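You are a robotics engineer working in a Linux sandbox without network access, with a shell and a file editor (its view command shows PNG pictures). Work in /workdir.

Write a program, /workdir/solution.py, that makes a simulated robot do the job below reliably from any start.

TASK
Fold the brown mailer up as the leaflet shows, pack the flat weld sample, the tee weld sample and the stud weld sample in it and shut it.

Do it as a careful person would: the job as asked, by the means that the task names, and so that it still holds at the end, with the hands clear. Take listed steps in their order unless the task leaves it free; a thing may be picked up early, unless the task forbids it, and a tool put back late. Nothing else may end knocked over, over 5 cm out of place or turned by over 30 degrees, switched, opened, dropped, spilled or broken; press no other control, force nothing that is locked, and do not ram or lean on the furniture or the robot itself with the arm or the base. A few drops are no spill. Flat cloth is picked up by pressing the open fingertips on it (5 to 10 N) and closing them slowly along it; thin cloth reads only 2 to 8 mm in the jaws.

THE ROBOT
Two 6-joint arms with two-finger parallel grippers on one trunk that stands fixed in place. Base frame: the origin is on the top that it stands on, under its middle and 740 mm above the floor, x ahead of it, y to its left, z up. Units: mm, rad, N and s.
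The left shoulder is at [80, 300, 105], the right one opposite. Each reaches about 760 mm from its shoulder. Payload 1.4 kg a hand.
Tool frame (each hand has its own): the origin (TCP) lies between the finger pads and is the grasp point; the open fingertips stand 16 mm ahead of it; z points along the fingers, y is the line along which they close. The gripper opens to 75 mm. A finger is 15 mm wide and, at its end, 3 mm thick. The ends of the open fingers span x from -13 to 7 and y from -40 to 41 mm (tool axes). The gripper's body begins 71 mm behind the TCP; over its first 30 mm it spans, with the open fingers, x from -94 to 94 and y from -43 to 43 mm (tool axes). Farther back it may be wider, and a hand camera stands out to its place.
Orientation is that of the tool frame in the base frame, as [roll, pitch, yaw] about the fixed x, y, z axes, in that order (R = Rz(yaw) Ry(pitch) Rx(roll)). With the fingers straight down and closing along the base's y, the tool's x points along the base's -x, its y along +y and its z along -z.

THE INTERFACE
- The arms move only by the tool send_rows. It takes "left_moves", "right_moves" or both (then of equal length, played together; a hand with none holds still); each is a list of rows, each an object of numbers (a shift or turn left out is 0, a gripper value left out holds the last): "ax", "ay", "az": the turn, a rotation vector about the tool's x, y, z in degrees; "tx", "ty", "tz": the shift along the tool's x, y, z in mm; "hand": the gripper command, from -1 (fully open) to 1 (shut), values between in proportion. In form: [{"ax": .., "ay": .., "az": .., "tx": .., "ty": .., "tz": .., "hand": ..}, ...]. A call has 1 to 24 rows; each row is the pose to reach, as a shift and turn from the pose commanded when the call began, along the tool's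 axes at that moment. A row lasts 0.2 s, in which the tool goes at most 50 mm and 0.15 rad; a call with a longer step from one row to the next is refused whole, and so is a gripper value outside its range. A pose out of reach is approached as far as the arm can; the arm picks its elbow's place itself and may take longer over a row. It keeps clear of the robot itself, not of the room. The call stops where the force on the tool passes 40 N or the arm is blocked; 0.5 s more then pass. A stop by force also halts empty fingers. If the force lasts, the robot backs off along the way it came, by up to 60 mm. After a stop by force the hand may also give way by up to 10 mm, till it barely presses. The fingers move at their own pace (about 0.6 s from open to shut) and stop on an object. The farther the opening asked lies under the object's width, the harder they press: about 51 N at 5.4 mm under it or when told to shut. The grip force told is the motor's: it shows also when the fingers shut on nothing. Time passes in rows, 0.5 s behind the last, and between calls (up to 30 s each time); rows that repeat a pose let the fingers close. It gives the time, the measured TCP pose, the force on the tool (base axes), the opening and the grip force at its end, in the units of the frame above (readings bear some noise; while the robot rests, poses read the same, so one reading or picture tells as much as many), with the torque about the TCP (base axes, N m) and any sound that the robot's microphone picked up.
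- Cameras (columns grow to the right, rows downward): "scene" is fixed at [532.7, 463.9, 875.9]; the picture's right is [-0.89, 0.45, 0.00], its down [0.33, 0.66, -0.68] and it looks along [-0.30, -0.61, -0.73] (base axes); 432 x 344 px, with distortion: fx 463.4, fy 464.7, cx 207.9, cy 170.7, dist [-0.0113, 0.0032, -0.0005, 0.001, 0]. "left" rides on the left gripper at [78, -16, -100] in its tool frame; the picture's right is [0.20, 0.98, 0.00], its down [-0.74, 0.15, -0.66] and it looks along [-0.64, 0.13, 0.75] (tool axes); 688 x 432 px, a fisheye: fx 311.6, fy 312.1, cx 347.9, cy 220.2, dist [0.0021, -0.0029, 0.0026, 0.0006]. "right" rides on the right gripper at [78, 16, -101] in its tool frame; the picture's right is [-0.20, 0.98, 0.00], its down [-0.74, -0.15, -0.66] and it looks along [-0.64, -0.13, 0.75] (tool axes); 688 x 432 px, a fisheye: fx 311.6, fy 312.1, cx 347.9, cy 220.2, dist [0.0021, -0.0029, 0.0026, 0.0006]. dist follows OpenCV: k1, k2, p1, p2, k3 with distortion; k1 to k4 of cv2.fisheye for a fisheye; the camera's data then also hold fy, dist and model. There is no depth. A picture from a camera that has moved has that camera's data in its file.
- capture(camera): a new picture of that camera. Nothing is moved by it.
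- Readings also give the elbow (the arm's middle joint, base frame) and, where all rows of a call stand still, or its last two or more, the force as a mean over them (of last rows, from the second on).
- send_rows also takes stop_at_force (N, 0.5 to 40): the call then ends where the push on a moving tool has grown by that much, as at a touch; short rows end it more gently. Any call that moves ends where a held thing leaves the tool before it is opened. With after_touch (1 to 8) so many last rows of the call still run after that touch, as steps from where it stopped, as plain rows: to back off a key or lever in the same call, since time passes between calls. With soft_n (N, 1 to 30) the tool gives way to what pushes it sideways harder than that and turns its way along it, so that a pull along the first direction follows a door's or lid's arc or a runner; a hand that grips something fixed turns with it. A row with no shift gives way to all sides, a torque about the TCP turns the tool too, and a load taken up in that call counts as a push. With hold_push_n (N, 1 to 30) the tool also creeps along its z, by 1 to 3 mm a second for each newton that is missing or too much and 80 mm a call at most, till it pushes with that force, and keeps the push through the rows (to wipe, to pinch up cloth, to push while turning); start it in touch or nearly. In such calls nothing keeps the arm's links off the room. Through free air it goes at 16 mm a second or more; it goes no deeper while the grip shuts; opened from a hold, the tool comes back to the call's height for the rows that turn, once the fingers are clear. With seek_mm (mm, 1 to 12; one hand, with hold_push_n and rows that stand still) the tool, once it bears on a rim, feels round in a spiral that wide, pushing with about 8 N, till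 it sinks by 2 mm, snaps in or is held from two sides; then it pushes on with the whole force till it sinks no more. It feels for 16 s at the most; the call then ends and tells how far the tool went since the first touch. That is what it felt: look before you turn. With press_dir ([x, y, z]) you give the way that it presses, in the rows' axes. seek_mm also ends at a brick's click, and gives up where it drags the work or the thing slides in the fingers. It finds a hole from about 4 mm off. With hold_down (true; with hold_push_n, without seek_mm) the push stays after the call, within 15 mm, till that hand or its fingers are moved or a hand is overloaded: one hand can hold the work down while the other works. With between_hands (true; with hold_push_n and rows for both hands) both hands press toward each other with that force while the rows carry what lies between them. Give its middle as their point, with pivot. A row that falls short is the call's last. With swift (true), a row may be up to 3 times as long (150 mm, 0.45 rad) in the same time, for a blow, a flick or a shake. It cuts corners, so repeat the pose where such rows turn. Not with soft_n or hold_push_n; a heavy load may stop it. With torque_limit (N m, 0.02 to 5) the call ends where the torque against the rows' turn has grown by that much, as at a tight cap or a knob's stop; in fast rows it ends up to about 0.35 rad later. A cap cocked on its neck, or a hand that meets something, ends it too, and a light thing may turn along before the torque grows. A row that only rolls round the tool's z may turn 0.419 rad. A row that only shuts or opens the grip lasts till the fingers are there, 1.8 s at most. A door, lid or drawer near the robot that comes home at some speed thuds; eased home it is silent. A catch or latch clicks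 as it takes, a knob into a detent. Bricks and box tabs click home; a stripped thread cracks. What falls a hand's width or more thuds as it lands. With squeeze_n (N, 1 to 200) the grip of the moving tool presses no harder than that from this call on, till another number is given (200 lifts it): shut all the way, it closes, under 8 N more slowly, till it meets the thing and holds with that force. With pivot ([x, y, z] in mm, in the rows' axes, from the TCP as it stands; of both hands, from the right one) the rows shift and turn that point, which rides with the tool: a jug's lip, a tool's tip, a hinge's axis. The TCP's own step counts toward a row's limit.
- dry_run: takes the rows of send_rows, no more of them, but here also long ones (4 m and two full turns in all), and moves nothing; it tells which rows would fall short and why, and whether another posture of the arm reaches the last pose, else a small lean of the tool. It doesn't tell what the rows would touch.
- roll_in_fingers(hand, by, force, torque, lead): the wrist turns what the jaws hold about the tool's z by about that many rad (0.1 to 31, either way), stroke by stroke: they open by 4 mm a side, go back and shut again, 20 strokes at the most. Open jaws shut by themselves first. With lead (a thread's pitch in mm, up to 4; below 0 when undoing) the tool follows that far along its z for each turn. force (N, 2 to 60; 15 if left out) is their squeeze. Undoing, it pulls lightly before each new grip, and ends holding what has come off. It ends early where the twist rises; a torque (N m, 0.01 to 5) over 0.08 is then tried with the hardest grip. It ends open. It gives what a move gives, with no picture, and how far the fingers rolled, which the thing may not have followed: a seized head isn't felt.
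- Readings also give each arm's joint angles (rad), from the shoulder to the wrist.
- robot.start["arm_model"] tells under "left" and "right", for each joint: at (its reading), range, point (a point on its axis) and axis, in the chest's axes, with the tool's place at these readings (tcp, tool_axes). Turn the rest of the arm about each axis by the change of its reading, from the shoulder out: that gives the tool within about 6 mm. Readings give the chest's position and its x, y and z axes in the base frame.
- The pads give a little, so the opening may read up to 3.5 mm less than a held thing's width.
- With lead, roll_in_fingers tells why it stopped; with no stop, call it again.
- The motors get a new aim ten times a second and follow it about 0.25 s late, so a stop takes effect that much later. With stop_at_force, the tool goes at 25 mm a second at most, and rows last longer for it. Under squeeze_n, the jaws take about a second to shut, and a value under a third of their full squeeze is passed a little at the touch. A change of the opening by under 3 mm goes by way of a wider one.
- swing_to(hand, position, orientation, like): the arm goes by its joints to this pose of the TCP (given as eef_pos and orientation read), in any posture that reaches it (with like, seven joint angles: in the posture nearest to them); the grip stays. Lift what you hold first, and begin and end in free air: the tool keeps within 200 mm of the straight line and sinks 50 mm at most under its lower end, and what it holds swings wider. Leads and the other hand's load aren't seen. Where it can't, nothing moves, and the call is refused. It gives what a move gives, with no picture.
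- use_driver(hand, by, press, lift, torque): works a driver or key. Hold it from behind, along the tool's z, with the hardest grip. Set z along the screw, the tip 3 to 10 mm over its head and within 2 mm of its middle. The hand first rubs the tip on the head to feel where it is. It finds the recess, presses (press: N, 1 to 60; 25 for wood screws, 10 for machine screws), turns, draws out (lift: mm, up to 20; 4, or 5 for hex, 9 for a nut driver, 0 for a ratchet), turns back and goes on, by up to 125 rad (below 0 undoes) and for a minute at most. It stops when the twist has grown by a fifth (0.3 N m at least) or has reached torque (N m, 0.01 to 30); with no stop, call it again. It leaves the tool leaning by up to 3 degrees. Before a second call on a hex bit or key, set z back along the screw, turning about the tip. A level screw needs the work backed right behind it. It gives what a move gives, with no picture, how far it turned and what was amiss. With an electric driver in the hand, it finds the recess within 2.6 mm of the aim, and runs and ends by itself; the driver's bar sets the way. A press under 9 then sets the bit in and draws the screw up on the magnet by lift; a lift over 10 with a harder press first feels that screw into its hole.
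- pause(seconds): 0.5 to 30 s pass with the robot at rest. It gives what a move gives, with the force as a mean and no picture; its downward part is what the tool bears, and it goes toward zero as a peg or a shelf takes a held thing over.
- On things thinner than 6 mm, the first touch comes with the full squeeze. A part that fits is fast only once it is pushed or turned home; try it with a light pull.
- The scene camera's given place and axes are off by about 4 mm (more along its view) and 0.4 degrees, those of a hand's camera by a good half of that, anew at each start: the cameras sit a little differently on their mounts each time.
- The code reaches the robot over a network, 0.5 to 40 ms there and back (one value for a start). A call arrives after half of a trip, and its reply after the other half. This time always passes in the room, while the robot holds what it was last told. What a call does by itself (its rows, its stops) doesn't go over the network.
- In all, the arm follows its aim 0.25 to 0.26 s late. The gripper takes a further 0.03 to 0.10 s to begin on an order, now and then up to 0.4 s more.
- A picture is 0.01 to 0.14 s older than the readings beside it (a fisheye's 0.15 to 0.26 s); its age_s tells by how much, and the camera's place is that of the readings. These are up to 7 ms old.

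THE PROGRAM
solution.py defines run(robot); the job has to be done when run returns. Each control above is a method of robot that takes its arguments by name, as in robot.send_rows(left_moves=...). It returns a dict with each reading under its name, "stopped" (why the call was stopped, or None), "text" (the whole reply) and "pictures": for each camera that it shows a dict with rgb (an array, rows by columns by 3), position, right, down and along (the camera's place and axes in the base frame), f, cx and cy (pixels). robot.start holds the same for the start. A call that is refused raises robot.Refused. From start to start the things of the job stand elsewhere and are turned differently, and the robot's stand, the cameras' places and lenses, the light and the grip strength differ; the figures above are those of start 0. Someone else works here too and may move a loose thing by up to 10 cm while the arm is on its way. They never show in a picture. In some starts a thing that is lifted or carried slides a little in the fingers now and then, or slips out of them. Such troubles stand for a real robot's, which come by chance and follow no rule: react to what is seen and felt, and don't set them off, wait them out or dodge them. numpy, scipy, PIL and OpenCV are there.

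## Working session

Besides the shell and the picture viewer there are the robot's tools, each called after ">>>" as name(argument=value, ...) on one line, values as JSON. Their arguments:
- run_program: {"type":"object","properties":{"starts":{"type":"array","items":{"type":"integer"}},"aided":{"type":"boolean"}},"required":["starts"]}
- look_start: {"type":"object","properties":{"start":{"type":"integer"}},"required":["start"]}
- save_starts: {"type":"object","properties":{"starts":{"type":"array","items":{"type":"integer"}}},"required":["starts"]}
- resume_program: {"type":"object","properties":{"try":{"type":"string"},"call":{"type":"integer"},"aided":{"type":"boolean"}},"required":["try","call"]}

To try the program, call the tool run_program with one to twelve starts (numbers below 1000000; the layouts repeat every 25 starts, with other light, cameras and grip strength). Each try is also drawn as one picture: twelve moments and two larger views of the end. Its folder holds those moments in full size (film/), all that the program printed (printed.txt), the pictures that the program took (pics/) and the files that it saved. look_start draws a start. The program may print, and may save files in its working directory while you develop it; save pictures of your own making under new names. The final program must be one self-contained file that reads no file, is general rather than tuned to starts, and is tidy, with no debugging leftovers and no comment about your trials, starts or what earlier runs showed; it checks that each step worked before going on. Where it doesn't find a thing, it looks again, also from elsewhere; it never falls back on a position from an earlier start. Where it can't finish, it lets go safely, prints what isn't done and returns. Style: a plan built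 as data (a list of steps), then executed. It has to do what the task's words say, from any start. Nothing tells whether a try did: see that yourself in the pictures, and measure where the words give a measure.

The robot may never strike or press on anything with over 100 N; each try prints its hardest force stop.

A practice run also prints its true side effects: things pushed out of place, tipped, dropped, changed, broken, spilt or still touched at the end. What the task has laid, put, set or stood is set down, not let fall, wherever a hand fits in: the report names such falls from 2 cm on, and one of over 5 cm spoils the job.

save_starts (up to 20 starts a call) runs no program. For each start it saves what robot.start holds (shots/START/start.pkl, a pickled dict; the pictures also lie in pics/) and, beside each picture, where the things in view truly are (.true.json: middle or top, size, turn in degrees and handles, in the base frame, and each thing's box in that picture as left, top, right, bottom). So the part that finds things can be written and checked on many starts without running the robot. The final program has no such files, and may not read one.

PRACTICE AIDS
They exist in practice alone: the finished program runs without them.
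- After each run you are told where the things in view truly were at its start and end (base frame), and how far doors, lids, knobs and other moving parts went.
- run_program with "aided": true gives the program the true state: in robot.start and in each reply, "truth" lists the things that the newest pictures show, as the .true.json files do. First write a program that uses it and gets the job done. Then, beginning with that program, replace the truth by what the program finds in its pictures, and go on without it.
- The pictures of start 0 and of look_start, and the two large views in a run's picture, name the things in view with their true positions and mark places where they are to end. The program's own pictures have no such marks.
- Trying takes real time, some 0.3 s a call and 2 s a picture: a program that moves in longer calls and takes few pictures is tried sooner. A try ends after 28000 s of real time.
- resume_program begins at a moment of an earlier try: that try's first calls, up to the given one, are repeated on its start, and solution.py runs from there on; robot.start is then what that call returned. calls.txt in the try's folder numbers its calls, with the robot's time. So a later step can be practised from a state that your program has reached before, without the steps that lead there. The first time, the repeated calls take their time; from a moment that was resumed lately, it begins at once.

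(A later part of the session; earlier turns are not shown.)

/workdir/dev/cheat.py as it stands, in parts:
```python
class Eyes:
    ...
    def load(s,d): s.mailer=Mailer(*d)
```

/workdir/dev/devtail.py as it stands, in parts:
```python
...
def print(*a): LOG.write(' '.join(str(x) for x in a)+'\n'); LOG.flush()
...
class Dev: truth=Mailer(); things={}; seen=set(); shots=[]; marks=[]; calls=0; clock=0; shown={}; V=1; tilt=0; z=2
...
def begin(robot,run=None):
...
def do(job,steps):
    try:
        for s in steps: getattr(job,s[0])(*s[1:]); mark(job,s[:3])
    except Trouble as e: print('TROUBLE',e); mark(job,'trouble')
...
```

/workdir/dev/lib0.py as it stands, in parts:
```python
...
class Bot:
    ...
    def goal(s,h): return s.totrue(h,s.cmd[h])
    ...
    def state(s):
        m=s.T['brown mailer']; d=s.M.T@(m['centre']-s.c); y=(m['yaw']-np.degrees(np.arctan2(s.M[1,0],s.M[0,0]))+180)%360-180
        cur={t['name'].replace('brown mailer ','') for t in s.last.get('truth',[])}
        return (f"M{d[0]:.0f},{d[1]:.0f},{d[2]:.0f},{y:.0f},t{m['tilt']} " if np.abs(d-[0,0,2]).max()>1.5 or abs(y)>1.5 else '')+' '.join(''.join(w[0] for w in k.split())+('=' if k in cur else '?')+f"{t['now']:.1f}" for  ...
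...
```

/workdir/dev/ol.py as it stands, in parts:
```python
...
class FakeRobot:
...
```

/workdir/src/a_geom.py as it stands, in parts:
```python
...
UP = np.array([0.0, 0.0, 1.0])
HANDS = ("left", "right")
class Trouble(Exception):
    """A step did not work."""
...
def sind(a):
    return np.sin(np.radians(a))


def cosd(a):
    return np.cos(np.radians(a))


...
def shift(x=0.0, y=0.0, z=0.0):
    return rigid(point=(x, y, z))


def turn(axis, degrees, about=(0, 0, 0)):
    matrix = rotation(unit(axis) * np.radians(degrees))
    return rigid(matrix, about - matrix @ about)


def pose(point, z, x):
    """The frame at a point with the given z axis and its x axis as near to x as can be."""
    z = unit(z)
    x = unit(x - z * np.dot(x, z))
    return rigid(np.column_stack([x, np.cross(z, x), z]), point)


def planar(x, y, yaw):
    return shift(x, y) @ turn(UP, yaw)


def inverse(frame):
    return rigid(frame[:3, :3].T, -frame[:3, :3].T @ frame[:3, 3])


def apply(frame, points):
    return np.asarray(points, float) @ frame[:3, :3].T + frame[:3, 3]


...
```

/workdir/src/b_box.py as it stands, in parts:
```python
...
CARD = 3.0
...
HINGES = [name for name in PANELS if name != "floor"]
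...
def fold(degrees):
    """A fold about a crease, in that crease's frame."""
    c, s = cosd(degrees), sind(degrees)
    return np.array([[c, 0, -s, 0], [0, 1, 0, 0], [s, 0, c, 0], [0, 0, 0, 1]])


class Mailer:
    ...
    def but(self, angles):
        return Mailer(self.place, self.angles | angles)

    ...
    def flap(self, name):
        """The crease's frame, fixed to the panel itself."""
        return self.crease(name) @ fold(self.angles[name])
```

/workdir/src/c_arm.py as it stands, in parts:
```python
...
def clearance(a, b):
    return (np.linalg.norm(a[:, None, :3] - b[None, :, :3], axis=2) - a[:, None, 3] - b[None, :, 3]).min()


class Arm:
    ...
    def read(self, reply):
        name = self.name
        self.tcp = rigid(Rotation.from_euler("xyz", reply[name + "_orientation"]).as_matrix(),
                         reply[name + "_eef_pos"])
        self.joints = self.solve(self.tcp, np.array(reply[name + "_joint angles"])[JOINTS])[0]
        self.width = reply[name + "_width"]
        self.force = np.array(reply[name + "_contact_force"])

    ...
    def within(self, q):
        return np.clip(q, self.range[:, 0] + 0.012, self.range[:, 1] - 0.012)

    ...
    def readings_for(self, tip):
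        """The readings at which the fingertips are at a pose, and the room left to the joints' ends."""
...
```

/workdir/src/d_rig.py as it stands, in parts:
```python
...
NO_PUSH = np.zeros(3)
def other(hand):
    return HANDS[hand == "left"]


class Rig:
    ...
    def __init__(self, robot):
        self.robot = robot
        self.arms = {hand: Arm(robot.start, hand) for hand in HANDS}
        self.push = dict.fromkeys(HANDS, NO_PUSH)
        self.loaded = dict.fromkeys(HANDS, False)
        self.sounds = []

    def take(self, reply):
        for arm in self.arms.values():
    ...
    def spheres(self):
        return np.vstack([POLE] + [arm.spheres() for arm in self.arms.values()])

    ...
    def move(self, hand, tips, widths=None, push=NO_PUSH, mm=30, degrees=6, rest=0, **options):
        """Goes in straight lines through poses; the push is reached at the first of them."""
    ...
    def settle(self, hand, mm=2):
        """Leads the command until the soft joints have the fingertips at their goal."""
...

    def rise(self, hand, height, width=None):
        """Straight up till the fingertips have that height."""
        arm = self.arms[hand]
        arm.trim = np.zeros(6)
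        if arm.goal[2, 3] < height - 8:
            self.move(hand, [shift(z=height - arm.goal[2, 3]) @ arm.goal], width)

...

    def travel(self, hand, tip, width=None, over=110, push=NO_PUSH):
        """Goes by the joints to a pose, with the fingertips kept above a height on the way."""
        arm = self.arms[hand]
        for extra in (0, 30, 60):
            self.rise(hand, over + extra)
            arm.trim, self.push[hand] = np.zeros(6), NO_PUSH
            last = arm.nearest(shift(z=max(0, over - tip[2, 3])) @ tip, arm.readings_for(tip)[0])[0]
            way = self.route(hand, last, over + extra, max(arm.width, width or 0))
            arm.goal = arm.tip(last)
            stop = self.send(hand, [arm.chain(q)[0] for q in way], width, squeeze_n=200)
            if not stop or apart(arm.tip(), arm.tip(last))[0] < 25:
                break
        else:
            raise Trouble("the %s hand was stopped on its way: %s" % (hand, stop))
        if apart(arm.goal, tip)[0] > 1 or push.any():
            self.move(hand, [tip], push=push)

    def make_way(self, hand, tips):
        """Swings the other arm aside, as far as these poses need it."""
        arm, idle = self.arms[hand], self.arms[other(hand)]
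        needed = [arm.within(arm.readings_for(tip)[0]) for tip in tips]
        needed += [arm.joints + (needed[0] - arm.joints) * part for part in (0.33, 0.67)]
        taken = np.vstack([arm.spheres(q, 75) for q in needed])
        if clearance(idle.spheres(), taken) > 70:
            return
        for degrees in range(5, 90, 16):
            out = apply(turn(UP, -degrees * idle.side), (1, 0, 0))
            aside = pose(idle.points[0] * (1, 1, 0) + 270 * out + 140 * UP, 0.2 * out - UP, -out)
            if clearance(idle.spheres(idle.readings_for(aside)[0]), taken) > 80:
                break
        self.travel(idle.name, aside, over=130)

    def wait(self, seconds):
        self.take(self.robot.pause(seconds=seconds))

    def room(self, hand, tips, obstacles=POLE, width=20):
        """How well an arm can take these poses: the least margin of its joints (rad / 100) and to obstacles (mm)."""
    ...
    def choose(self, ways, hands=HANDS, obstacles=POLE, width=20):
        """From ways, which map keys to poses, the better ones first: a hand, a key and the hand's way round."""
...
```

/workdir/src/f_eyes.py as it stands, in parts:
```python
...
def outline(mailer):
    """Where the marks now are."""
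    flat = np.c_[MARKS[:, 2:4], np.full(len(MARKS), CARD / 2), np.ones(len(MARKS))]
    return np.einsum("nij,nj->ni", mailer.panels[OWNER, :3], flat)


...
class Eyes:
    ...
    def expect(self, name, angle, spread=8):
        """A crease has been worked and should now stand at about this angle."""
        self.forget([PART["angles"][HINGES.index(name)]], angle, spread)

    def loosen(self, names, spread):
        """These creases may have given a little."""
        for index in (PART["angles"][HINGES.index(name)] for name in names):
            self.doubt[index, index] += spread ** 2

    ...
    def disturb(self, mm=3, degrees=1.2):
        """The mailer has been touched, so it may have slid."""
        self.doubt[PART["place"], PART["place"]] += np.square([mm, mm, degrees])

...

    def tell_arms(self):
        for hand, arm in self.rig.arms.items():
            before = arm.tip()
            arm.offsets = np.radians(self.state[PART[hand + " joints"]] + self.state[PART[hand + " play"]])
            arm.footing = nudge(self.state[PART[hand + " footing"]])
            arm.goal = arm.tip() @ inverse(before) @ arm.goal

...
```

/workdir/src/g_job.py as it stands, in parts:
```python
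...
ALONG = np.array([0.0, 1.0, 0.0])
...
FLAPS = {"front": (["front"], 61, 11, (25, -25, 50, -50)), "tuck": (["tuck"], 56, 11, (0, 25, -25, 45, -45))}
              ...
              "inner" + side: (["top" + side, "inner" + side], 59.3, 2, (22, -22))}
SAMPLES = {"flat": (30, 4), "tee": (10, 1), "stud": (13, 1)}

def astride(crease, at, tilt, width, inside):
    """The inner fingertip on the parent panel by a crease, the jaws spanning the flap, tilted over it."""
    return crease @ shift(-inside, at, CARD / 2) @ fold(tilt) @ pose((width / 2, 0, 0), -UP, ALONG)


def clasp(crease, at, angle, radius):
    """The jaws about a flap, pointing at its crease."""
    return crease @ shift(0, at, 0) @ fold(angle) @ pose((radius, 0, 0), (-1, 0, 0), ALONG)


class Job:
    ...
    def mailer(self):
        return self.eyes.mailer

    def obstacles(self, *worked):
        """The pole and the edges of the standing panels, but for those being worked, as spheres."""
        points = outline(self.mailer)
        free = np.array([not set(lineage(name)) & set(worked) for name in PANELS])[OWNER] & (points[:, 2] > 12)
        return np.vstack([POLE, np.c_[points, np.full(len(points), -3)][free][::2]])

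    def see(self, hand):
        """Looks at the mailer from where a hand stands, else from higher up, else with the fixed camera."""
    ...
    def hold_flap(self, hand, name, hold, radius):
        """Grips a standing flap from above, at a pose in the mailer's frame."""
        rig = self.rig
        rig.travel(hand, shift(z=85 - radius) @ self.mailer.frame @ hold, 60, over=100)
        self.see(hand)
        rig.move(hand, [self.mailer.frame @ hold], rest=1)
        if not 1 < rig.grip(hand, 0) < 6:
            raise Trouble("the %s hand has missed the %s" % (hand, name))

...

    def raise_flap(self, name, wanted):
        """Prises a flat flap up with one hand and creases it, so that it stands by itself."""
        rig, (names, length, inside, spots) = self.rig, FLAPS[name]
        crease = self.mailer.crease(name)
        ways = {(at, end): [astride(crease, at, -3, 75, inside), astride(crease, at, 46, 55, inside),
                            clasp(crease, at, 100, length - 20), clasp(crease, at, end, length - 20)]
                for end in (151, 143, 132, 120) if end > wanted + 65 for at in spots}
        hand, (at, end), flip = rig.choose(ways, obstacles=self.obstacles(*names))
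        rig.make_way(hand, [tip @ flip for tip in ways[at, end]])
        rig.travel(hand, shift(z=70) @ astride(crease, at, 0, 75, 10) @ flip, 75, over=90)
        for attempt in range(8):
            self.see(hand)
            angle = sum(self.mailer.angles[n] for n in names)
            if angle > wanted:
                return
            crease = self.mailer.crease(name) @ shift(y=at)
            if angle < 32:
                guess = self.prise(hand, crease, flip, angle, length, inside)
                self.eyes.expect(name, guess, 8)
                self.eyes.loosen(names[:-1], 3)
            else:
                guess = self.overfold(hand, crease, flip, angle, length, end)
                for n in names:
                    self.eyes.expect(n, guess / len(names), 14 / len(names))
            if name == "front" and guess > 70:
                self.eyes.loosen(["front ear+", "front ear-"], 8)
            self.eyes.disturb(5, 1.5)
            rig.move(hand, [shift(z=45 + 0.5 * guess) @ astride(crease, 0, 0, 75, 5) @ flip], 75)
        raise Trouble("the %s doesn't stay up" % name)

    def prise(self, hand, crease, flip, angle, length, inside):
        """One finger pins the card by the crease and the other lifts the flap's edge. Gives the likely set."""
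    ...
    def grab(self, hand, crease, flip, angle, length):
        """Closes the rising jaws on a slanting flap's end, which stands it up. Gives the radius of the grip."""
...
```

```bash
cd /workdir
python3 - <<'E'
import re
p='/workdir/src/d_rig.py'; s=open(p).read()
s=s.replace('''        self.sounds = []
''','''        self.sounds = []
        self.over = 90
''')
s=s.replace('''    def rise(self, hand, height, width=None):
        """Straight up till the fingertips have that height."""
        arm = self.arms[hand]
''','''    def rise(self, hand, height, width=None):
        """Straight up till the fingertips have that height."""
        arm = self.arms[hand]
        if self.push[hand].any():
            self.move(hand, [shift(z=8) @ arm.goal])
''')
s=s.replace('''    def travel(self, hand, tip, width=None, over=110, push=NO_PUSH):
        """Goes by the joints to a pose, with the fingertips kept above a height on the way."""
        arm = self.arms[hand]
''','''    def travel(self, hand, tip, width=None, over=0, push=NO_PUSH):
        """Goes by the joints to a pose, with the fingertips kept above the work on the way."""
        arm, over = self.arms[hand], max(over, self.over)
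''')
s=s.replace('''        if clearance(idle.spheres(), taken) > 70:
            return''','''        if clearance(idle.spheres(), taken) > 70 or self.push[idle.name].any():
            return''')
open(p,'w').write(s)
p='/workdir/src/f_eyes.py'; s=open(p).read()
s=s.replace('''    def tell_arms(self):
''','''    def tell_arms(self):
        self.rig.over = max(90, outline(self.mailer)[:, 2].max() + 20)
''')
open(p,'w').write(s)
p='/workdir/src/g_job.py'; s=open(p).read()
s=s.replace(", 60, over=100)",", 60)").replace(", 75, over=90)",", 75)")
s+='''
    def pin(self, hand, x, y, yaw, width):
        """Holds the mailer down with a hand's fingertips, at a spot in its frame."""
        rig, spot = self.rig, planar(x, y, yaw) @ pose((0, 0, CARD), -UP, ALONG)
        rig.rise(other(hand), rig.over)
        rig.make_way(hand, [self.mailer.frame @ spot])
        rig.travel(hand, shift(z=90) @ self.mailer.frame @ spot, width)
        self.see(hand)
        rig.move(hand, [shift(z=14) @ self.mailer.frame @ spot], rest=1)
        rig.settle(hand)
        rig.move(hand, [shift(z=3) @ self.mailer.frame @ spot], mm=8)
        rig.move(hand, [self.mailer.frame @ spot], push=-22 * UP, mm=4, rest=1)

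    def unpin(self, hand):
        self.rig.rise(hand, self.rig.over)
        self.eyes.disturb()

    def fold_back(self, hand, at, flip):
        """Draws the lid forward by its tuck, so that the back wall folds under it like a Z."""
        rig, grip = self.rig, clasp(np.eye(4), at, 0, 36) @ turn(UP, flip)

        def hold(back, slope, tuck):
            return self.mailer.but({"back": back, "lid": slope - back, "tuck": tuck}).flap("tuck") @ grip

        rig.travel(hand, shift(z=55) @ hold(0, 0, 90), 50)
        self.see(hand)
        rig.move(hand, [hold(0, 0, 90)], rest=1)
        if not 1 < rig.grip(hand, 0) < 6:
            raise Trouble("the tuck is missed")
        ahead = -self.mailer.frame[:3, 1]
        rig.move(hand, [hold(3, -2, BIAS)], push=-3 * UP, degrees=5, rest=1)
        rig.move(hand, [hold(20, -12, BIAS + 10), hold(40, -22, 88)], push=3 * ahead - 3 * UP, mm=5, rest=1)
        for way in ((65, -22, 90), (90, -14, 90), (115, -6, 90), (135, -2, 90), (150, 0, 90)):
            rig.move(hand, [hold(*way)], push=2 * ahead, mm=10)
        rig.wait(14)
        rig.move(hand, [hold(125, 0, 90), hold(92, 0, 90)], mm=14, rest=1)
        rig.grip(hand, 40)
        for name, angle in (("back", 88), ("lid", -88), ("tuck", 85), ("back ear+", -8), ("back ear-", -8)):
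            self.eyes.expect(name, angle)
        self.eyes.disturb(4, 2)
        rig.rise(hand, 140)
        self.see(hand)

    def fold_ear(self, hand, wall, side):
        """Grips an ear from above and turns it in far enough to stay square to its wall."""
        rig, name = self.rig, wall + " ear" + side
        first, lean, facing = (24, 0, -1) if wall == "back" else (0, 22, 1)

        def hold(angle):
            ear, up = self.mailer.crease(name) @ fold(angle), self.mailer.flap(wall)[:3, 0]
            out = ear[:3, 0]
            return pose(ear[:3, 3] + 31 * out + 9 * up, -up * cosd(lean) - out * sind(lean), facing * out)

        first = max(first, self.mailer.angles[name])
        rig.travel(hand, shift(z=60) @ hold(first), 50)
        self.see(hand)
        rig.move(hand, [hold(first)], rest=1)
        rig.settle(hand)
        if not 1 < rig.grip(hand, 0) < 6:
            raise Trouble("the ear is missed")
        rig.move(hand, [hold(angle) for angle in np.linspace(first, 153, 10)[1:]], degrees=7.7)
        rig.wait(14)
        rig.move(hand, [hold(angle) for angle in np.linspace(153, 92, 5)[1:]], degrees=7.7, rest=1)
        rig.grip(hand, 24)
        self.eyes.expect(name, 88)
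        self.eyes.loosen([wall], 2)
        self.eyes.disturb(2, 1)
        rig.rise(hand, 125)
        self.see(hand)

    def side_at(self, side, outer, inner):
        """The inner wall's frame, for the outer wall's angle and the fold between the two."""
        return self.mailer.but({"outer" + side: outer, "top" + side: inner / 2, "inner" + side: inner / 2}).flap("inner" + side)

    def raise_side(self, hand, side, at, flip):
        """Prises a side's edge up, grips it and stands the outer wall against the ears."""
        rig, name, flip = self.rig, "inner" + side, turn(UP, flip)
        names, length, inside, _ = FLAPS[name]
        rig.travel(hand, shift(z=70) @ astride(self.mailer.crease(name), at, 0, 75, 10) @ flip, 75)
        for attempt in range(8):
            self.see(hand)
            if self.mailer.angles["outer" + side] > 30:
                return
            angle = sum(self.mailer.angles[n] for n in names)
            crease = self.mailer.but({names[0]: 0}).crease(name) @ shift(y=at)
            if angle < 32:
                self.eyes.expect(name, self.prise(hand, crease, flip, angle, length, inside), 8)
                self.eyes.loosen(names[:-1], 3)
                rig.move(hand, [shift(z=70) @ astride(crease, 0, 0, 75, 5) @ flip], 75)
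                continue
            grip = clasp(np.eye(4), at, 0, self.grab(hand, crease, flip, min(angle, 88), length)) @ flip
            if 1.2 < rig.arms[hand].width < 3.9:
                rig.move(hand, [self.side_at(side, a, 90 - 0.85 * a) @ grip for a in (15, 30, 50, 70, 88)], mm=12)
                rig.wait(8)
                rig.move(hand, [self.side_at(side, a, 90 - 0.85 * a) @ grip for a in (70, 55)], mm=15)
                self.eyes.expect("outer" + side, 50)
            for n in names:
                self.eyes.expect(n, 20, 7)
            rig.grip(hand, 50)
            rig.rise(hand, 140)
        raise Trouble("the side doesn't stay up")

    def roll_in(self, hand, side):
        """Closes the jaws over the top of a side, which rolls its inner wall down till the tab takes."""
        rig = self.rig
        floor = self.mailer.crease("outer" + side)

        def over(outer, inner, tilt, width):
            finger = apply(self.side_at(side, outer, inner), (34, 0, -CARD / 2))
            frame = floor @ fold(-tilt)
            return pose(finger + frame[:3, 0] * width / 2, -frame[:3, 2], self.mailer.frame[:3, 1])

        now = self.mailer.angles
        outer, inner = now["outer" + side], now["top" + side] + now["inner" + side]
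        first = over(outer, inner, 45, 52)
        rig.travel(hand, shift(*(30 * floor[:3, 0])) @ first, 52, over=outline(self.mailer)[:, 2].max() + 25)
        ways = [(outer, inner, 45, 52), (65, 50, 45, 52), (78, 70, 45, 52), (89, 90, 45, 54)]
        rig.move(hand, [over(*way) for way in ways], mm=10, rest=1)
        ways = [(90, inner, (180 - inner) / 2, 10 + 66 * sind((180 - inner) / 2)) for inner in np.arange(98, 181, 6.8)]
        rig.move(hand, [over(*way) for way in ways], [way[3] - 3 for way in ways], rest=1)
        rig.grip(hand, 0)
        rig.wait(3)
        rig.grip(hand, 30)
        for name in ("outer", "top", "inner"):
            self.eyes.expect(name + side, 90, 3)
        self.eyes.disturb()
        rig.rise(hand, 135)
        self.see(hand)


BIAS = 62
'''
open(p,'w').write(s)
E
cat > /tmp/t12.py <<'E'
exec(open('/workdir/dev/ol.py').read())
job=Job(FakeRobot(3)); rig=job.rig; e=job.eyes
def setm(place,ang):
    e.state[:3]=place
    for k in HINGES: e.expect(k,ang.get(k,0))
def post(h,t,w): a=rig.arms[h]; return a.spheres(a.within(a.readings_for(t)[0]),w)
print('Z')
for place in((270,0,105),(270,0,112),(270,0,122),(270,25,112),(270,25,122),(270,45,130)):
    setm(place,dict(front=88,tuck=88)); m=job.mailer
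    for at in(0,-25,25):
      out=[]
      for flip in(0,180):
        g=clasp(np.eye(4),at,0,36)@turn(UP,flip)
        tips=[m.but({"back":b,"lid":s-b,"tuck":t}).flap('tuck')@g for b,s,t in((0,0,90),(3,-2,62),(40,-22,88),(90,-14,90),(150,0,90))]
        X=apply(inverse(m.frame),tips[0][:3,3])[0]
        out.append(('f%d'%flip,round(rig.room('right',tips)),[round(rig.room('right',tips,post('left',m.frame@planar(10,-26,yaw)@pose((0,0,3),-UP,ALONG),0))) for yaw in(-90,90)]))
      print(place,'X%d'%X,out,[round(rig.room('left',[m.frame@planar(10,-26,yaw)@pose((0,0,3),-UP,ALONG)])) for yaw in(-90,90)])
print('side')
for place in((265,0,90),(265,-30,90),(240,-30,90),(240,0,90),(250,-20,100),(250,-20,80)):
    setm(place,dict(front=88,tuck=88,back=88,lid=-88)); m=job.mailer; c=m.crease('inner+')
    print(place,[(at,f,[round(rig.room('left',[t@turn(UP,f)])) for t in(astride(c,at,-3,75,2),astride(c,at,33,55,2),astride(c,at,46,55,2),job.side_at('+',88,15)@clasp(np.eye(4),at,0,40))]) for at in(22,-22) for f in(0,180)])
E
python3 /tmp/t12.py
```

```text
Traceback (most recent call last):
  File "/tmp/t12.py", line 1, in <module>
    exec(open('/workdir/dev/ol.py').read())
    ~~~~^^^^^^^^^^^^^^^^^^^^^^^^^^^^^^^^^^^
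  File "<string>", line 3, in <module>
  File "<string>", line 1291
    def carry(self, hand, name, goal):
IndentationError: unexpected indent
```

```bash
cd /workdir; python3 - <<'E'
p='/workdir/src/g_job.py'; s=open(p).read()
s=s.replace("\n\nBIAS = 62\n","").replace("SAMPLES = {","BIAS = 62\nSAMPLES = {")
open(p,'w').write(s)
E
python3 /tmp/t12.py
```

```text
Z
(270, 0, 105) X0 [('f0', -35, [-18, 4]), ('f180', -99, [-99, -99])] [50, -99]
(270, 0, 105) X25 [('f0', -46, [-16, -1]), ('f180', -99, [-99, -99])] [50, -99]
(270, 0, 105) X-25 [('f0', -31, [-19, 9]), ('f180', -99, [-99, -99])] [50, -99]
(270, 0, 112) X0 [('f0', -28, [-16, 21]), ('f180', -99, [-99, -99])] [50, -99]
(270, 0, 112) X25 [('f0', -32, [-8, 14]), ('f180', -99, [-99, -99])] [50, -99]
(270, 0, 112) X-25 [('f0', -32, [-15, 1]), ('f180', -99, [-99, -99])] [50, -99]
(270, 0, 122) X0 [('f0', -21, [-18, -18]), ('f180', -99, [-99, -99])] [51, -99]
(270, 0, 122) X25 [('f0', -24, [-4, 2]), ('f180', -99, [-99, -99])] [51, -99]
(270, 0, 122) X-25 [('f0', -33, [-33, -33]), ('f180', -99, [-99, -99])] [51, -99]
(270, 25, 112) X0 [('f0', -35, [-12, 14]), ('f180', -99, [-99, -99])] [54, -99]
(270, 25, 112) X25 [('f0', -41, [-7, 7]), ('f180', -99, [-99, -99])] [54, -99]
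(270, 25, 112) X-25 [('f0', -37, [-12, 17]), ('f180', -99, [-99, -99])] [54, -99]
(270, 25, 122) X0 [('f0', -42, [-5, 5]), ('f180', -99, [-99, -99])] [54, -99]
(270, 25, 122) X25 [('f0', -31, [-2, 25]), ('f180', -99, [-99, -99])] [54, -99]
(270, 25, 122) X-25 [('f0', -27, [-14, -13]), ('f180', -99, [-99, -99])] [54, -99]
(270, 45, 130) X0 [('f0', -29, [-3, 5]), ('f180', -99, [-99, -99])] [54, -99]
(270, 45, 130) X25 [('f0', -47, [3, 18]), ('f180', -99, [-99, -99])] [54, -99]
(270, 45, 130) X-25 [('f0', -2, [-11, -2]), ('f180', -16, [-32, -16])] [54, -99]
side
(265, 0, 90) [(22, 0, [54, 25, 5, 4]), (22, 180, [-99, 4, 7, 4]), (-22, 0, [54, 24, 2, 0]), (-22, 180, [-99, -8, 6, -8])]
(265, -30, 90) [(22, 0, [54, 19, -3, -1]), (22, 180, [-99, 9, 1, 3]), (-22, 0, [54, 17, -7, -6]), (-22, 180, [-99, -2, 0, -3])]
(240, -30, 90) [(22, 0, [54, 20, -1, 1]), (22, 180, [-19, 16, 2, 4]), (-22, 0, [54, 19, -4, -3]), (-22, 180, [-99, 4, 1, 3])]
(240, 0, 90) [(22, 0, [47, 26, 6, 5]), (22, 180, [-99, 12, 7, 6]), (-22, 0, [54, 25, 4, 3]), (-22, 180, [-99, -1, 7, -1])]
(250, -20, 100) [(22, 0, [54, 18, -3, 1]), (22, 180, [11, 17, -2, 2]), (-22, 0, [54, 17, -5, -2]), (-22, 180, [-11, 18, -2, 2])]
(250, -20, 80) [(22, 0, [54, 28, 7, 4]), (22, 180, [-99, -10, 5, -10]), (-22, 0, [54, 24, 3, -2]), (-22, 180, [-99, -21, -5, -20])]
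```

```bash
cd /workdir; cat > /tmp/t12.py <<'E'
exec(open('/workdir/dev/ol.py').read())
job=Job(FakeRobot(3)); rig=job.rig; e=job.eyes
def setm(place,ang):
    e.state[:3]=place
    for k in HINGES: e.expect(k,ang.get(k,0))
def post(h,t,w): a=rig.arms[h]; return a.spheres(a.within(a.readings_for(t)[0]),w)
print('Z')
for place in((270,45,135),(270,45,150),(270,45,165),(270,70,135),(270,70,150),(270,70,165),(270,100,150),(270,100,170),(250,70,150)):
    setm(place,dict(front=88,tuck=88)); m=job.mailer
    for at in(0,-25):
      out=[]
      for flip in(0,180):
        g=clasp(np.eye(4),at,0,36)@turn(UP,flip)
        tips=[m.but({"back":b,"lid":s-b,"tuck":t}).flap('tuck')@g for b,s,t in((0,0,90),(3,-2,62),(40,-22,88),(90,-14,90),(150,0,90))]
        X=apply(inverse(m.frame),tips[0][:3,3])[0]
        out.append(('f%d'%flip,round(rig.room('right',tips)),[round(rig.room('right',tips,post('left',m.frame@planar(10,-26,yaw)@pose((0,0,3),-UP,ALONG),0))) for yaw in(-90,90)]))
      print(place,'X%d'%X,out,[round(rig.room('left',[m.frame@planar(10,-26,yaw)@pose((0,0,3),-UP,ALONG)])) for yaw in(-90,90)])
E
python3 /tmp/t12.py
```

```text
Z
(270, 45, 135) X0 [('f0', -1, [-3, -66]), ('f180', -5, [-36, -33])] [54, -99]
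(270, 45, 135) X25 [('f0', -28, [7, -53]), ('f180', -20, [-24, -37])] [54, -99]
(270, 45, 150) X0 [('f0', 5, [2, -61]), ('f180', 6, [-29, -25])] [54, -99]
(270, 45, 150) X25 [('f0', 7, [7, -66]), ('f180', 6, [-36, -20])] [54, -99]
(270, 45, 165) X0 [('f0', -20, [-20, -30]), ('f180', 35, [-13, -4])] [54, -99]
(270, 45, 165) X25 [('f0', -10, [-10, -39]), ('f180', 29, [-25, -3])] [54, -99]
(270, 70, 135) X0 [('f0', -16, [-4, 23]), ('f180', -5, [-35, -5])] [54, -99]
(270, 70, 135) X25 [('f0', -43, [6, 31]), ('f180', -20, [-21, -20])] [54, -99]
(270, 70, 150) X0 [('f0', 26, [2, -60]), ('f180', 26, [-31, -27])] [54, -99]
(270, 70, 150) X25 [('f0', 31, [11, -65]), ('f180', 26, [-36, -24])] [54, -99]
(270, 70, 165) X0 [('f0', 0, [-2, -33]), ('f180', 36, [-16, -9])] [53, -99]
(270, 70, 165) X25 [('f0', 13, [13, -46]), ('f180', 37, [-28, -6])] [53, -99]
(270, 100, 150) X0 [('f0', 35, [0, -56]), ('f180', 35, [-34, -28])] [54, -99]
(270, 100, 150) X25 [('f0', 26, [8, -68]), ('f180', 36, [-35, -28])] [54, -99]
(270, 100, 170) X0 [('f0', -10, [-10, -29]), ('f180', 32, [-12, -7])] [54, -99]
(270, 100, 170) X25 [('f0', 4, [4, -41]), ('f180', 34, [-25, -5])] [54, -99]
(250, 70, 150) X0 [('f0', 19, [8, -67]), ('f180', 17, [-33, -25])] [53, -99]
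(250, 70, 150) X25 [('f0', 22, [17, -61]), ('f180', 15, [-35, -22])] [53, -99]
```

```bash
cd /workdir; cat > /tmp/t12.py <<'E'
exec(open('/workdir/dev/ol.py').read())
job=Job(FakeRobot(3)); rig=job.rig; e=job.eyes
def setm(place,ang):
    e.state[:3]=place
    for k in HINGES: e.expect(k,ang.get(k,0))
def post(h,t,w): a=rig.arms[h]; return a.spheres(a.within(a.readings_for(t)[0]),w)
res=[]
for place in((270,70,150),(260,80,160),(260,80,145)):
    setm(place,dict(front=88,tuck=88)); m=job.mailer
    pins={}
    for X in(-40,-15,10,35):
        for lean in(-20,0,20):
            t=m.frame@shift(X,-26,3)@turn((0,1,0),lean)@turn(UP,-90)@pose((0,0,0),-UP,ALONG)
            if rig.room('left',[t])>10: pins[X,lean]=post('left',t,0)
    for X in(-45,-20,0,20,45):
      for flip in(0,180):
        g=clasp(np.eye(4),-X,0,36)@turn(UP,flip)
        tips=[m.but({"back":b,"lid":s-b,"tuck":t}).flap('tuck')@g for b,s,t in((0,0,90),(3,-2,62),(40,-22,88),(90,-14,90),(120,-5,90),(150,0,85))]
        r=rig.room('right',tips)
        if r<10: continue
        S=[post('right',t,3) for t in tips[3:]]
        for k,P in pins.items():
            if abs(k[0]-X)<=60:
                D=[np.linalg.norm(s[:,None,:3]-P[None,:,:3],axis=2)-s[:,None,3]-P[None,:,3] for s in S]; i=int(np.argmin([d.min() for d in D]))
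                res.append((round(D[i].min()),round(r),place,X,flip,k,i,np.unravel_index(D[i].argmin(),D[i].shape),len(P)))
for r in sorted(res,key=lambda r:-r[0])[:25]: print(str(r).replace('np.int64',''))
E
python3 /tmp/t12.py
```

```text
(53, 26, (260, 80, 160), 45, 0, (10, -20), 2, ((40), (44)), 54)
(50, 26, (260, 80, 160), 45, 0, (-15, -20), 2, ((40), (43)), 54)
(49, 26, (260, 80, 160), 45, 0, (-15, 0), 2, ((40), (46)), 54)
(47, 26, (260, 80, 160), 45, 0, (35, -20), 2, ((40), (45)), 54)
(44, 25, (260, 80, 160), 20, 0, (-15, -20), 2, ((40), (44)), 54)
(42, 25, (260, 80, 160), 20, 0, (-40, -20), 2, ((40), (43)), 54)
(42, 25, (260, 80, 160), 20, 0, (-40, 0), 2, ((40), (46)), 54)
(40, 26, (260, 80, 160), 45, 0, (10, 0), 2, ((40), (46)), 54)
(39, 25, (260, 80, 160), 20, 0, (10, -20), 2, ((40), (45)), 54)
(38, 17, (270, 70, 150), 45, 0, (-15, 0), 2, ((40), (45)), 54)
(38, 26, (260, 80, 160), 0, 0, (-40, -20), 2, ((40), (44)), 54)
(36, 17, (270, 70, 150), 45, 0, (10, 0), 2, ((40), (46)), 54)
(35, 17, (270, 70, 150), 45, 0, (35, -20), 2, ((40), (44)), 54)
(35, 26, (260, 80, 160), 0, 0, (-15, -20), 2, ((40), (45)), 54)
(35, 25, (260, 80, 160), 20, 0, (35, -20), 2, ((40), (45)), 54)
(34, 25, (260, 80, 160), 20, 0, (-15, 0), 2, ((40), (46)), 54)
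(33, 42, (260, 80, 160), -45, 180, (10, 20), 2, ((40), (40)), 54)
(33, 26, (260, 80, 160), 45, 0, (35, 0), 2, ((40), (47)), 54)
(31, 17, (270, 70, 150), 45, 0, (10, -20), 2, ((40), (43)), 54)
(31, 26, (260, 80, 160), -20, 0, (-40, -20), 2, ((40), (45)), 54)
(31, 26, (260, 80, 160), 0, 0, (-40, 0), 2, ((40), (46)), 54)
(31, 26, (260, 80, 160), 0, 0, (10, -20), 2, ((40), (45)), 54)
(30, 29, (270, 70, 150), 20, 0, (-40, 0), 2, ((40), (45)), 54)
(29, 29, (270, 70, 150), 20, 0, (-15, 0), 2, ((40), (46)), 54)
(28, 43, (260, 80, 160), -20, 180, (35, 20), 2, ((40), (40)), 54)
```

```bash
cd /workdir; cat > /tmp/e1.py <<'E'
def reverse(s):
    rig=s.rig; grip=clasp(np.eye(4),-20,0,36); hand='right'
    def hold(back, slope, tuck): return s.mailer.but({"back": back, "lid": slope - back, "tuck": tuck}).flap("tuck") @ grip
    A=s.mailer.angles; t0=s.mailer.flap('tuck')@grip
    rig.move(hand,[shift(z=40)@t0,t0],50,rest=1); rig.grip(hand,0)
    rig.move(hand,[hold(88,20,80),hold(88,45,60)],mm=10); rig.wait(2); rig.wait(10); rig.move(hand,[hold(88,20,70)],mm=10); rig.grip(hand,60); rig.move(hand,[shift(z=45)@rig.arms[hand].goal]); rig.wait(2); rig.wait(10)
Job.reverse=reverse
def run(robot):
    global BIAS
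    job=begin(robot); Dev.V=1
    st=min((5,7,15,19),key=lambda n:abs(pickle.load(open('/workdir/shots/%d/start.pkl'%n,'rb'))['left_eef_pos'][0]-robot.start['left_eef_pos'][0])+abs(pickle.load(open('/workdir/shots/%d/start.pkl'%n,'rb'))['right_eef_pos'][1]-robot.start['right_eef_pos'][1]))
    print('#start',st)
    if st==5: BIAS=76
    S=[('find_mailer',),('survey','right'),('survey','left')]
    D=(335,30,110)
    S+=[('raise_flap','front',50),('drag',D),('raise_flap','front',80),('drag',D,25),('raise_flap','tuck',80),('drag',D,25),('raise_flap','wing+',75),('drag',D,25),('raise_flap','wing-',75),
        ('drag',(260,80,160)),('pin','left',-10,-26,-90,0),('fold_back','right',-20,0)]
    if st==19: S+=[('reverse',),('unpin','left')]
    else: S+=[('unpin','left'),('drag',(265,0,90)),('pin','right',-178,0,0,36),('fold_ear','left','back','+'),('fold_ear','left','front','+'),('unpin','right'),
      ('pin','left',178,0,0,36),('fold_ear','right','back','-'),('fold_ear','right','front','-'),('unpin','left'),
      ('pin','left',45,10,0,20),('raise_side','right','-',-22,0),('roll_in','right','-'),('unpin','left')]
    do(job,S)
E
dev/mk2 < /tmp/e1.py; for s in 7 19; do dev/fake2 $s; done; python3 - <<'E'
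import json,glob
N=set()
for f in glob.glob('/workdir/shots/*/pics/*.true.json'):
    t=json.load(open(f)); t=t if isinstance(t,list) else t['things']
    N|={x['name'] for x in t}
print(N)
E
```

```text
#start 7
2 ('find_mailer',) t=0 pics=1 {'gap': 999, 'pole': 999, 'table': 999, 'short': 0}
9 ('survey', 'right') t=17 pics=5 {'gap': 56, 'pole': 16, 'table': 113, 'short': 0}
13 ('survey', 'left') t=33 pics=8 {'gap': 90, 'pole': 23, 'table': 114, 'short': 0}
44 ('raise_flap', 'front', 50) t=93 pics=12 {'gap': 262, 'pole': 73, 'table': -3, 'short': 0}
51 ('drag', (335, 30, 110)) t=102 pics=13 {'gap': 205, 'pole': 174, 'table': 75, 'short': 0}
63 ('raise_flap', 'front', 80) t=130 pics=15 {'gap': 134, 'pole': 120, 'table': 20, 'short': 0}
63 ('drag', (335, 30, 110), 25) t=130 pics=15 {'gap': 999, 'pole': 999, 'table': 999, 'short': 0}
94 ('raise_flap', 'tuck', 80) t=193 pics=19 {'gap': 96, 'pole': 5, 'table': -8, 'short': 0}
94 ('drag', (335, 30, 110), 25) t=193 pics=19 {'gap': 999, 'pole': 999, 'table': 999, 'short': 0}
127 ('raise_flap', 'wing+', 75) t=260 pics=23 {'gap': 83, 'pole': 17, 'table': -8, 'short': 0}
127 ('drag', (335, 30, 110), 25) t=260 pics=23 {'gap': 999, 'pole': 999, 'table': 999, 'short': 0}
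160 ('raise_flap', 'wing-', 75) t=329 pics=27 {'gap': 87, 'pole': 36, 'table': -26, 'short': 0}
167 ('drag', (260, 80, 160)) t=340 pics=28 {'gap': 122, 'pole': 127, 'table': 75, 'short': 0}
171 ('pin', 'left', -10) t=345 pics=29 {'gap': 327, 'pole': 182, 'table': 24, 'short': 0}
186 ('fold_back', 'right', -20) t=380 pics=31 {'gap': 12, 'pole': 80, 'table': 52, 'short': 0}
188 ('unpin', 'left') t=382 pics=31 {'gap': 56, 'pole': 182, 'table': 28, 'short': 0}
196 ('drag', (265, 0, 90)) t=397 pics=32 {'gap': 28, 'pole': 95, 'table': 75, 'short': 0}
202 ('pin', 'right', -178) t=407 pics=33 {'gap': 160, 'pole': 170, 'table': 25, 'short': 0}
210 ('fold_ear', 'left', 'back') t=434 pics=35 {'gap': 51, 'pole': 138, 'table': 74, 'short': 0}
219 ('fold_ear', 'left', 'front') t=464 pics=37 {'gap': 56, 'pole': 140, 'table': 69, 'short': 0}
221 ('unpin', 'right') t=466 pics=37 {'gap': 120, 'pole': 201, 'table': 29, 'short': 0}
225 ('pin', 'left', 178) t=471 pics=38 {'gap': 137, 'pole': 166, 'table': 25, 'short': 0}
233 ('fold_ear', 'right', 'back') t=498 pics=40 {'gap': 51, 'pole': 138, 'table': 74, 'short': 0}
242 ('fold_ear', 'right', 'front') t=528 pics=42 {'gap': 56, 'pole': 140, 'table': 69, 'short': 0}
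244 ('unpin', 'left') t=530 pics=42 {'gap': 121, 'pole': 201, 'table': 29, 'short': 0}
249 ('pin', 'left', 45) t=537 pics=43 {'gap': 145, 'pole': 134, 'table': 23, 'short': 0}
279 ('raise_side', 'right', '-') t=595 pics=47 {'gap': -23, 'pole': 105, 'table': -13, 'short': 0}
288 ('roll_in', 'right', '-') t=615 pics=48 {'gap': -30, 'pole': 146, 'table': 48, 'short': 0}
290 ('unpin', 'left') t=618 pics=48 {'gap': -17, 'pole': 135, 'table': 28, 'short': 0}
#start 19
2 ('find_mailer',) t=0 pics=1 {'gap': 999, 'pole': 999, 'table': 999, 'short': 0}
8 ('survey', 'right') t=14 pics=5 {'gap': 71, 'pole': 24, 'table': 113, 'short': 0}
13 ('survey', 'left') t=28 pics=9 {'gap': 90, 'pole': 73, 'table': 112, 'short': 0}
44 ('raise_flap', 'front', 50) t=91 pics=13 {'gap': 219, 'pole': 87, 'table': -4, 'short': 0}
51 ('drag', (335, 30, 110)) t=99 pics=14 {'gap': 205, 'pole': 204, 'table': 75, 'short': 0}
53 ('raise_flap', 'front', 80) t=101 pics=15 {'gap': 216, 'pole': 211, 'table': 104, 'short': 0}
53 ('drag', (335, 30, 110), 25) t=101 pics=15 {'gap': 999, 'pole': 999, 'table': 999, 'short': 0}
85 ('raise_flap', 'tuck', 80) t=165 pics=19 {'gap': 96, 'pole': 4, 'table': -8, 'short': 0}
85 ('drag', (335, 30, 110), 25) t=165 pics=19 {'gap': 999, 'pole': 999, 'table': 999, 'short': 0}
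118 ('raise_flap', 'wing+', 75) t=232 pics=23 {'gap': 83, 'pole': 17, 'table': -8, 'short': 0}
118 ('drag', (335, 30, 110), 25) t=232 pics=23 {'gap': 999, 'pole': 999, 'table': 999, 'short': 0}
151 ('raise_flap', 'wing-', 75) t=301 pics=27 {'gap': 87, 'pole': 36, 'table': -26, 'short': 0}
158 ('drag', (260, 80, 160)) t=312 pics=28 {'gap': 121, 'pole': 127, 'table': 75, 'short': 0}
162 ('pin', 'left', -10) t=317 pics=29 {'gap': 327, 'pole': 182, 'table': 24, 'short': 0}
177 ('fold_back', 'right', -20) t=351 pics=31 {'gap': 13, 'pole': 80, 'table': 52, 'short': 0}
187 ('reverse',) t=383 pics=31 {'gap': 34, 'pole': 80, 'table': 121, 'short': 0}
189 ('unpin', 'left') t=386 pics=31 {'gap': 70, 'pole': 182, 'table': 28, 'short': 0}
{'brown mailer left lid wing', 'brown mailer right lid wing', 'flat weld sample', 'brown mailer right inner wall', 'brown mailer left back ear', 'brown mailer left inner wall', 'tee weld sample', 'brown mailer', 'brown mailer back wall', 'brown mailer left front ear', 'stud weld sample', 'brown mailer tuck flap', 'brown mailer front wall', 'brown mailer lid', 'brown mailer right back ear', 'brown mailer right front ear', 'brown mailer left outer wall', 'brown mailer right outer wall', 'brown mailer inside', 'brown mailer left wall top', 'brown mailer right wall top'}
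```

```bash
cd /workdir; python3 - <<'E'
p='/workdir/src/g_job.py'; s=open(p).read()
s=s.replace('''        ways = {(at, end): [astride(crease, at, -3, 75, inside), astride(crease, at, 46, 55, inside),
                            clasp(crease, at, 100, length - 20), clasp(crease, at, end, length - 20)]
                for end in (151, 143, 132, 120) if end > wanted + 65 for at in spots}
        hand, (at, end), flip = rig.choose(ways, obstacles=self.obstacles(*names))''','''        ways = {(at, end): [astride(crease, at, -3, 75, inside), astride(crease, at, 46, 55, inside),
                            clasp(crease, at, 90, length - 20), clasp(crease, at, end, length - 20)]
                for end in ((151, 143, 132, 120) if wanted > 32 else (90,)) if end > wanted + 55 for at in spots}
        hand, (at, end), flip = rig.choose(ways, hands, self.obstacles(*names))''')
s=s.replace("def raise_flap(self, name, wanted):","def raise_flap(self, name, wanted, hands=HANDS):")
s=s.replace("            crease = self.mailer.crease(name) @ shift(y=at)\n","            crease = self.mailer.but(dict.fromkeys(names, 0)).crease(name) @ shift(y=at)\n")
a=s.index('    def raise_side('); b=s.index('    def roll_in(')
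s=s[:a]+'''    def clamp(self, hand, side):
        """Holds the mailer by a finished side."""
        rig, hold = self.rig, pose((85 * (1 if side == "+" else -1), 0, 42), -UP, ALONG)
        rig.make_way(hand, [self.mailer.frame @ hold])
        rig.travel(hand, shift(z=60) @ self.mailer.frame @ hold, 45)
        self.see(hand)
        rig.move(hand, [self.mailer.frame @ hold], rest=1)
        rig.settle(hand)
        if not 5 < rig.grip(hand, 0) < 13:
            raise Trouble("the side is missed")
        rig.move(hand, [self.mailer.frame @ hold], push=-10 * UP)

    def hoist(self, hand, side, at, flip):
        """Grips a side's raised edge and stands the outer wall against the ears."""
        rig, name, flip = self.rig, "inner" + side, turn(UP, flip)
        names, length = FLAPS[name][:2]
        rig.travel(hand, shift(z=80) @ astride(self.mailer.crease(name), at, 0, 75, 10) @ flip, 75)
        self.see(hand)
        angle = sum(self.mailer.angles[n] for n in names)
        crease = self.mailer.but(dict.fromkeys(names, 0)).crease(name) @ shift(y=at)
        grip = clasp(np.eye(4), at, 0, self.grab(hand, crease, flip, min(angle, 88), length)) @ flip
        if 1.2 < rig.arms[hand].width < 3.9:
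            inward = -crease[:3, 0]
            rig.move(hand, [self.side_at(side, a, 90 - 0.88 * a) @ grip for a in (15, 30, 50, 70, 88)],
                     push=2 * inward, mm=12)
            rig.wait(8)
            rig.move(hand, [self.side_at(side, a, 90 - 0.88 * a) @ grip for a in (70, 55)], mm=15)
            self.eyes.expect("outer" + side, 50)
        for n in names:
            self.eyes.expect(n, 20, 7)
        rig.grip(hand, 50)
        rig.rise(hand, 140)
        self.see(hand)

'''+s[b:]
s=s.replace('''        self.rig.rise(hand, self.rig.over)
        self.eyes.disturb()''','''        if self.rig.arms[hand].goal[2, 3] > 20:
            self.rig.grip(hand, 40)
        self.rig.rise(hand, self.rig.over)
        self.eyes.disturb()''')
open(p,'w').write(s)
p='/tmp/e1.py'; s=open(p).read()
s=s.replace("""('fold_ear','right','front','-'),('unpin','left'),
      ('pin','left',45,10,0,20),('raise_side','right','-',-22,0),('roll_in','right','-'),('unpin','left')]""","""('fold_ear','right','front','-'),
      ('raise_flap','inner-',32,['right']),('hoist','right','-',-22,FL),('roll_in','right','-'),('unpin','left'),
      ('raise_flap','inner+',32,['left']),('clamp','right','-'),('hoist','left','+',22,0),('roll_in','left','+'),('unpin','right')]""").replace("FL","180")
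open(p,'w').write(s)
E
dev/mk2 < /tmp/e1.py; for s in 7; do dev/fake2 $s | tail -12; done
```

```text
219 ('fold_ear', 'left', 'front') t=464 pics=37 {'gap': 56, 'pole': 140, 'table': 69, 'short': 0}
221 ('unpin', 'right') t=466 pics=37 {'gap': 120, 'pole': 201, 'table': 29, 'short': 0}
225 ('pin', 'left', 178) t=471 pics=38 {'gap': 137, 'pole': 166, 'table': 25, 'short': 0}
233 ('fold_ear', 'right', 'back') t=498 pics=40 {'gap': 51, 'pole': 138, 'table': 74, 'short': 0}
242 ('fold_ear', 'right', 'front') t=528 pics=42 {'gap': 56, 'pole': 140, 'table': 69, 'short': 0}
263 ('raise_flap', 'inner-', 32) t=562 pics=45 {'gap': 71, 'pole': 169, 'table': -17, 'short': 0}
275 ('hoist', 'right', '-') t=584 pics=47 {'gap': 91, 'pole': 136, 'table': 46, 'short': 0}
283 ('roll_in', 'right', '-') t=600 pics=48 {'gap': 107, 'pole': 162, 'table': 48, 'short': 0}
285 ('unpin', 'left') t=602 pics=48 {'gap': 114, 'pole': 201, 'table': 29, 'short': 0}
307 ('raise_flap', 'inner+', 32) t=639 pics=51 {'gap': 149, 'pole': 169, 'table': -17, 'short': 0}
TROUBLE the side is missed
310 trouble t=643 pics=52 {'gap': 126, 'pole': 163, 'table': 74, 'short': 0}
```

```bash
cd /workdir; python3 - <<'E'
p='/workdir/dev/fake2'; s=open(p).read()
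s=s.replace("a.width=max(2.5,","a.width=max(MINW[0],")
s=s.replace("JOB=[];","""MINW=[2.5]
def withw(name,w):
    f=getattr(Job,name,None)
    def g(*a):
        MINW[0]=w; r=f(*a); MINW[0]=2.5; return r
    if f: setattr(Job,name,g)
withw('clamp',9)
JOB=[];""")
open(p,'w').write(s)
E
dev/fake2 7 | tail -5
```

```text
307 ('raise_flap', 'inner+', 32) t=639 pics=51 {'gap': 149, 'pole': 169, 'table': -17, 'short': 0}
311 ('clamp', 'right', '-') t=644 pics=52 {'gap': 124, 'pole': 163, 'table': 69, 'short': 0}
323 ('hoist', 'left', '+') t=666 pics=54 {'gap': -10, 'pole': 136, 'table': 46, 'short': 0}
331 ('roll_in', 'left', '+') t=682 pics=55 {'gap': -4, 'pole': 162, 'table': 48, 'short': 0}
334 ('unpin', 'right') t=685 pics=55 {'gap': 11, 'pole': 163, 'table': 69, 'short': 0}
```

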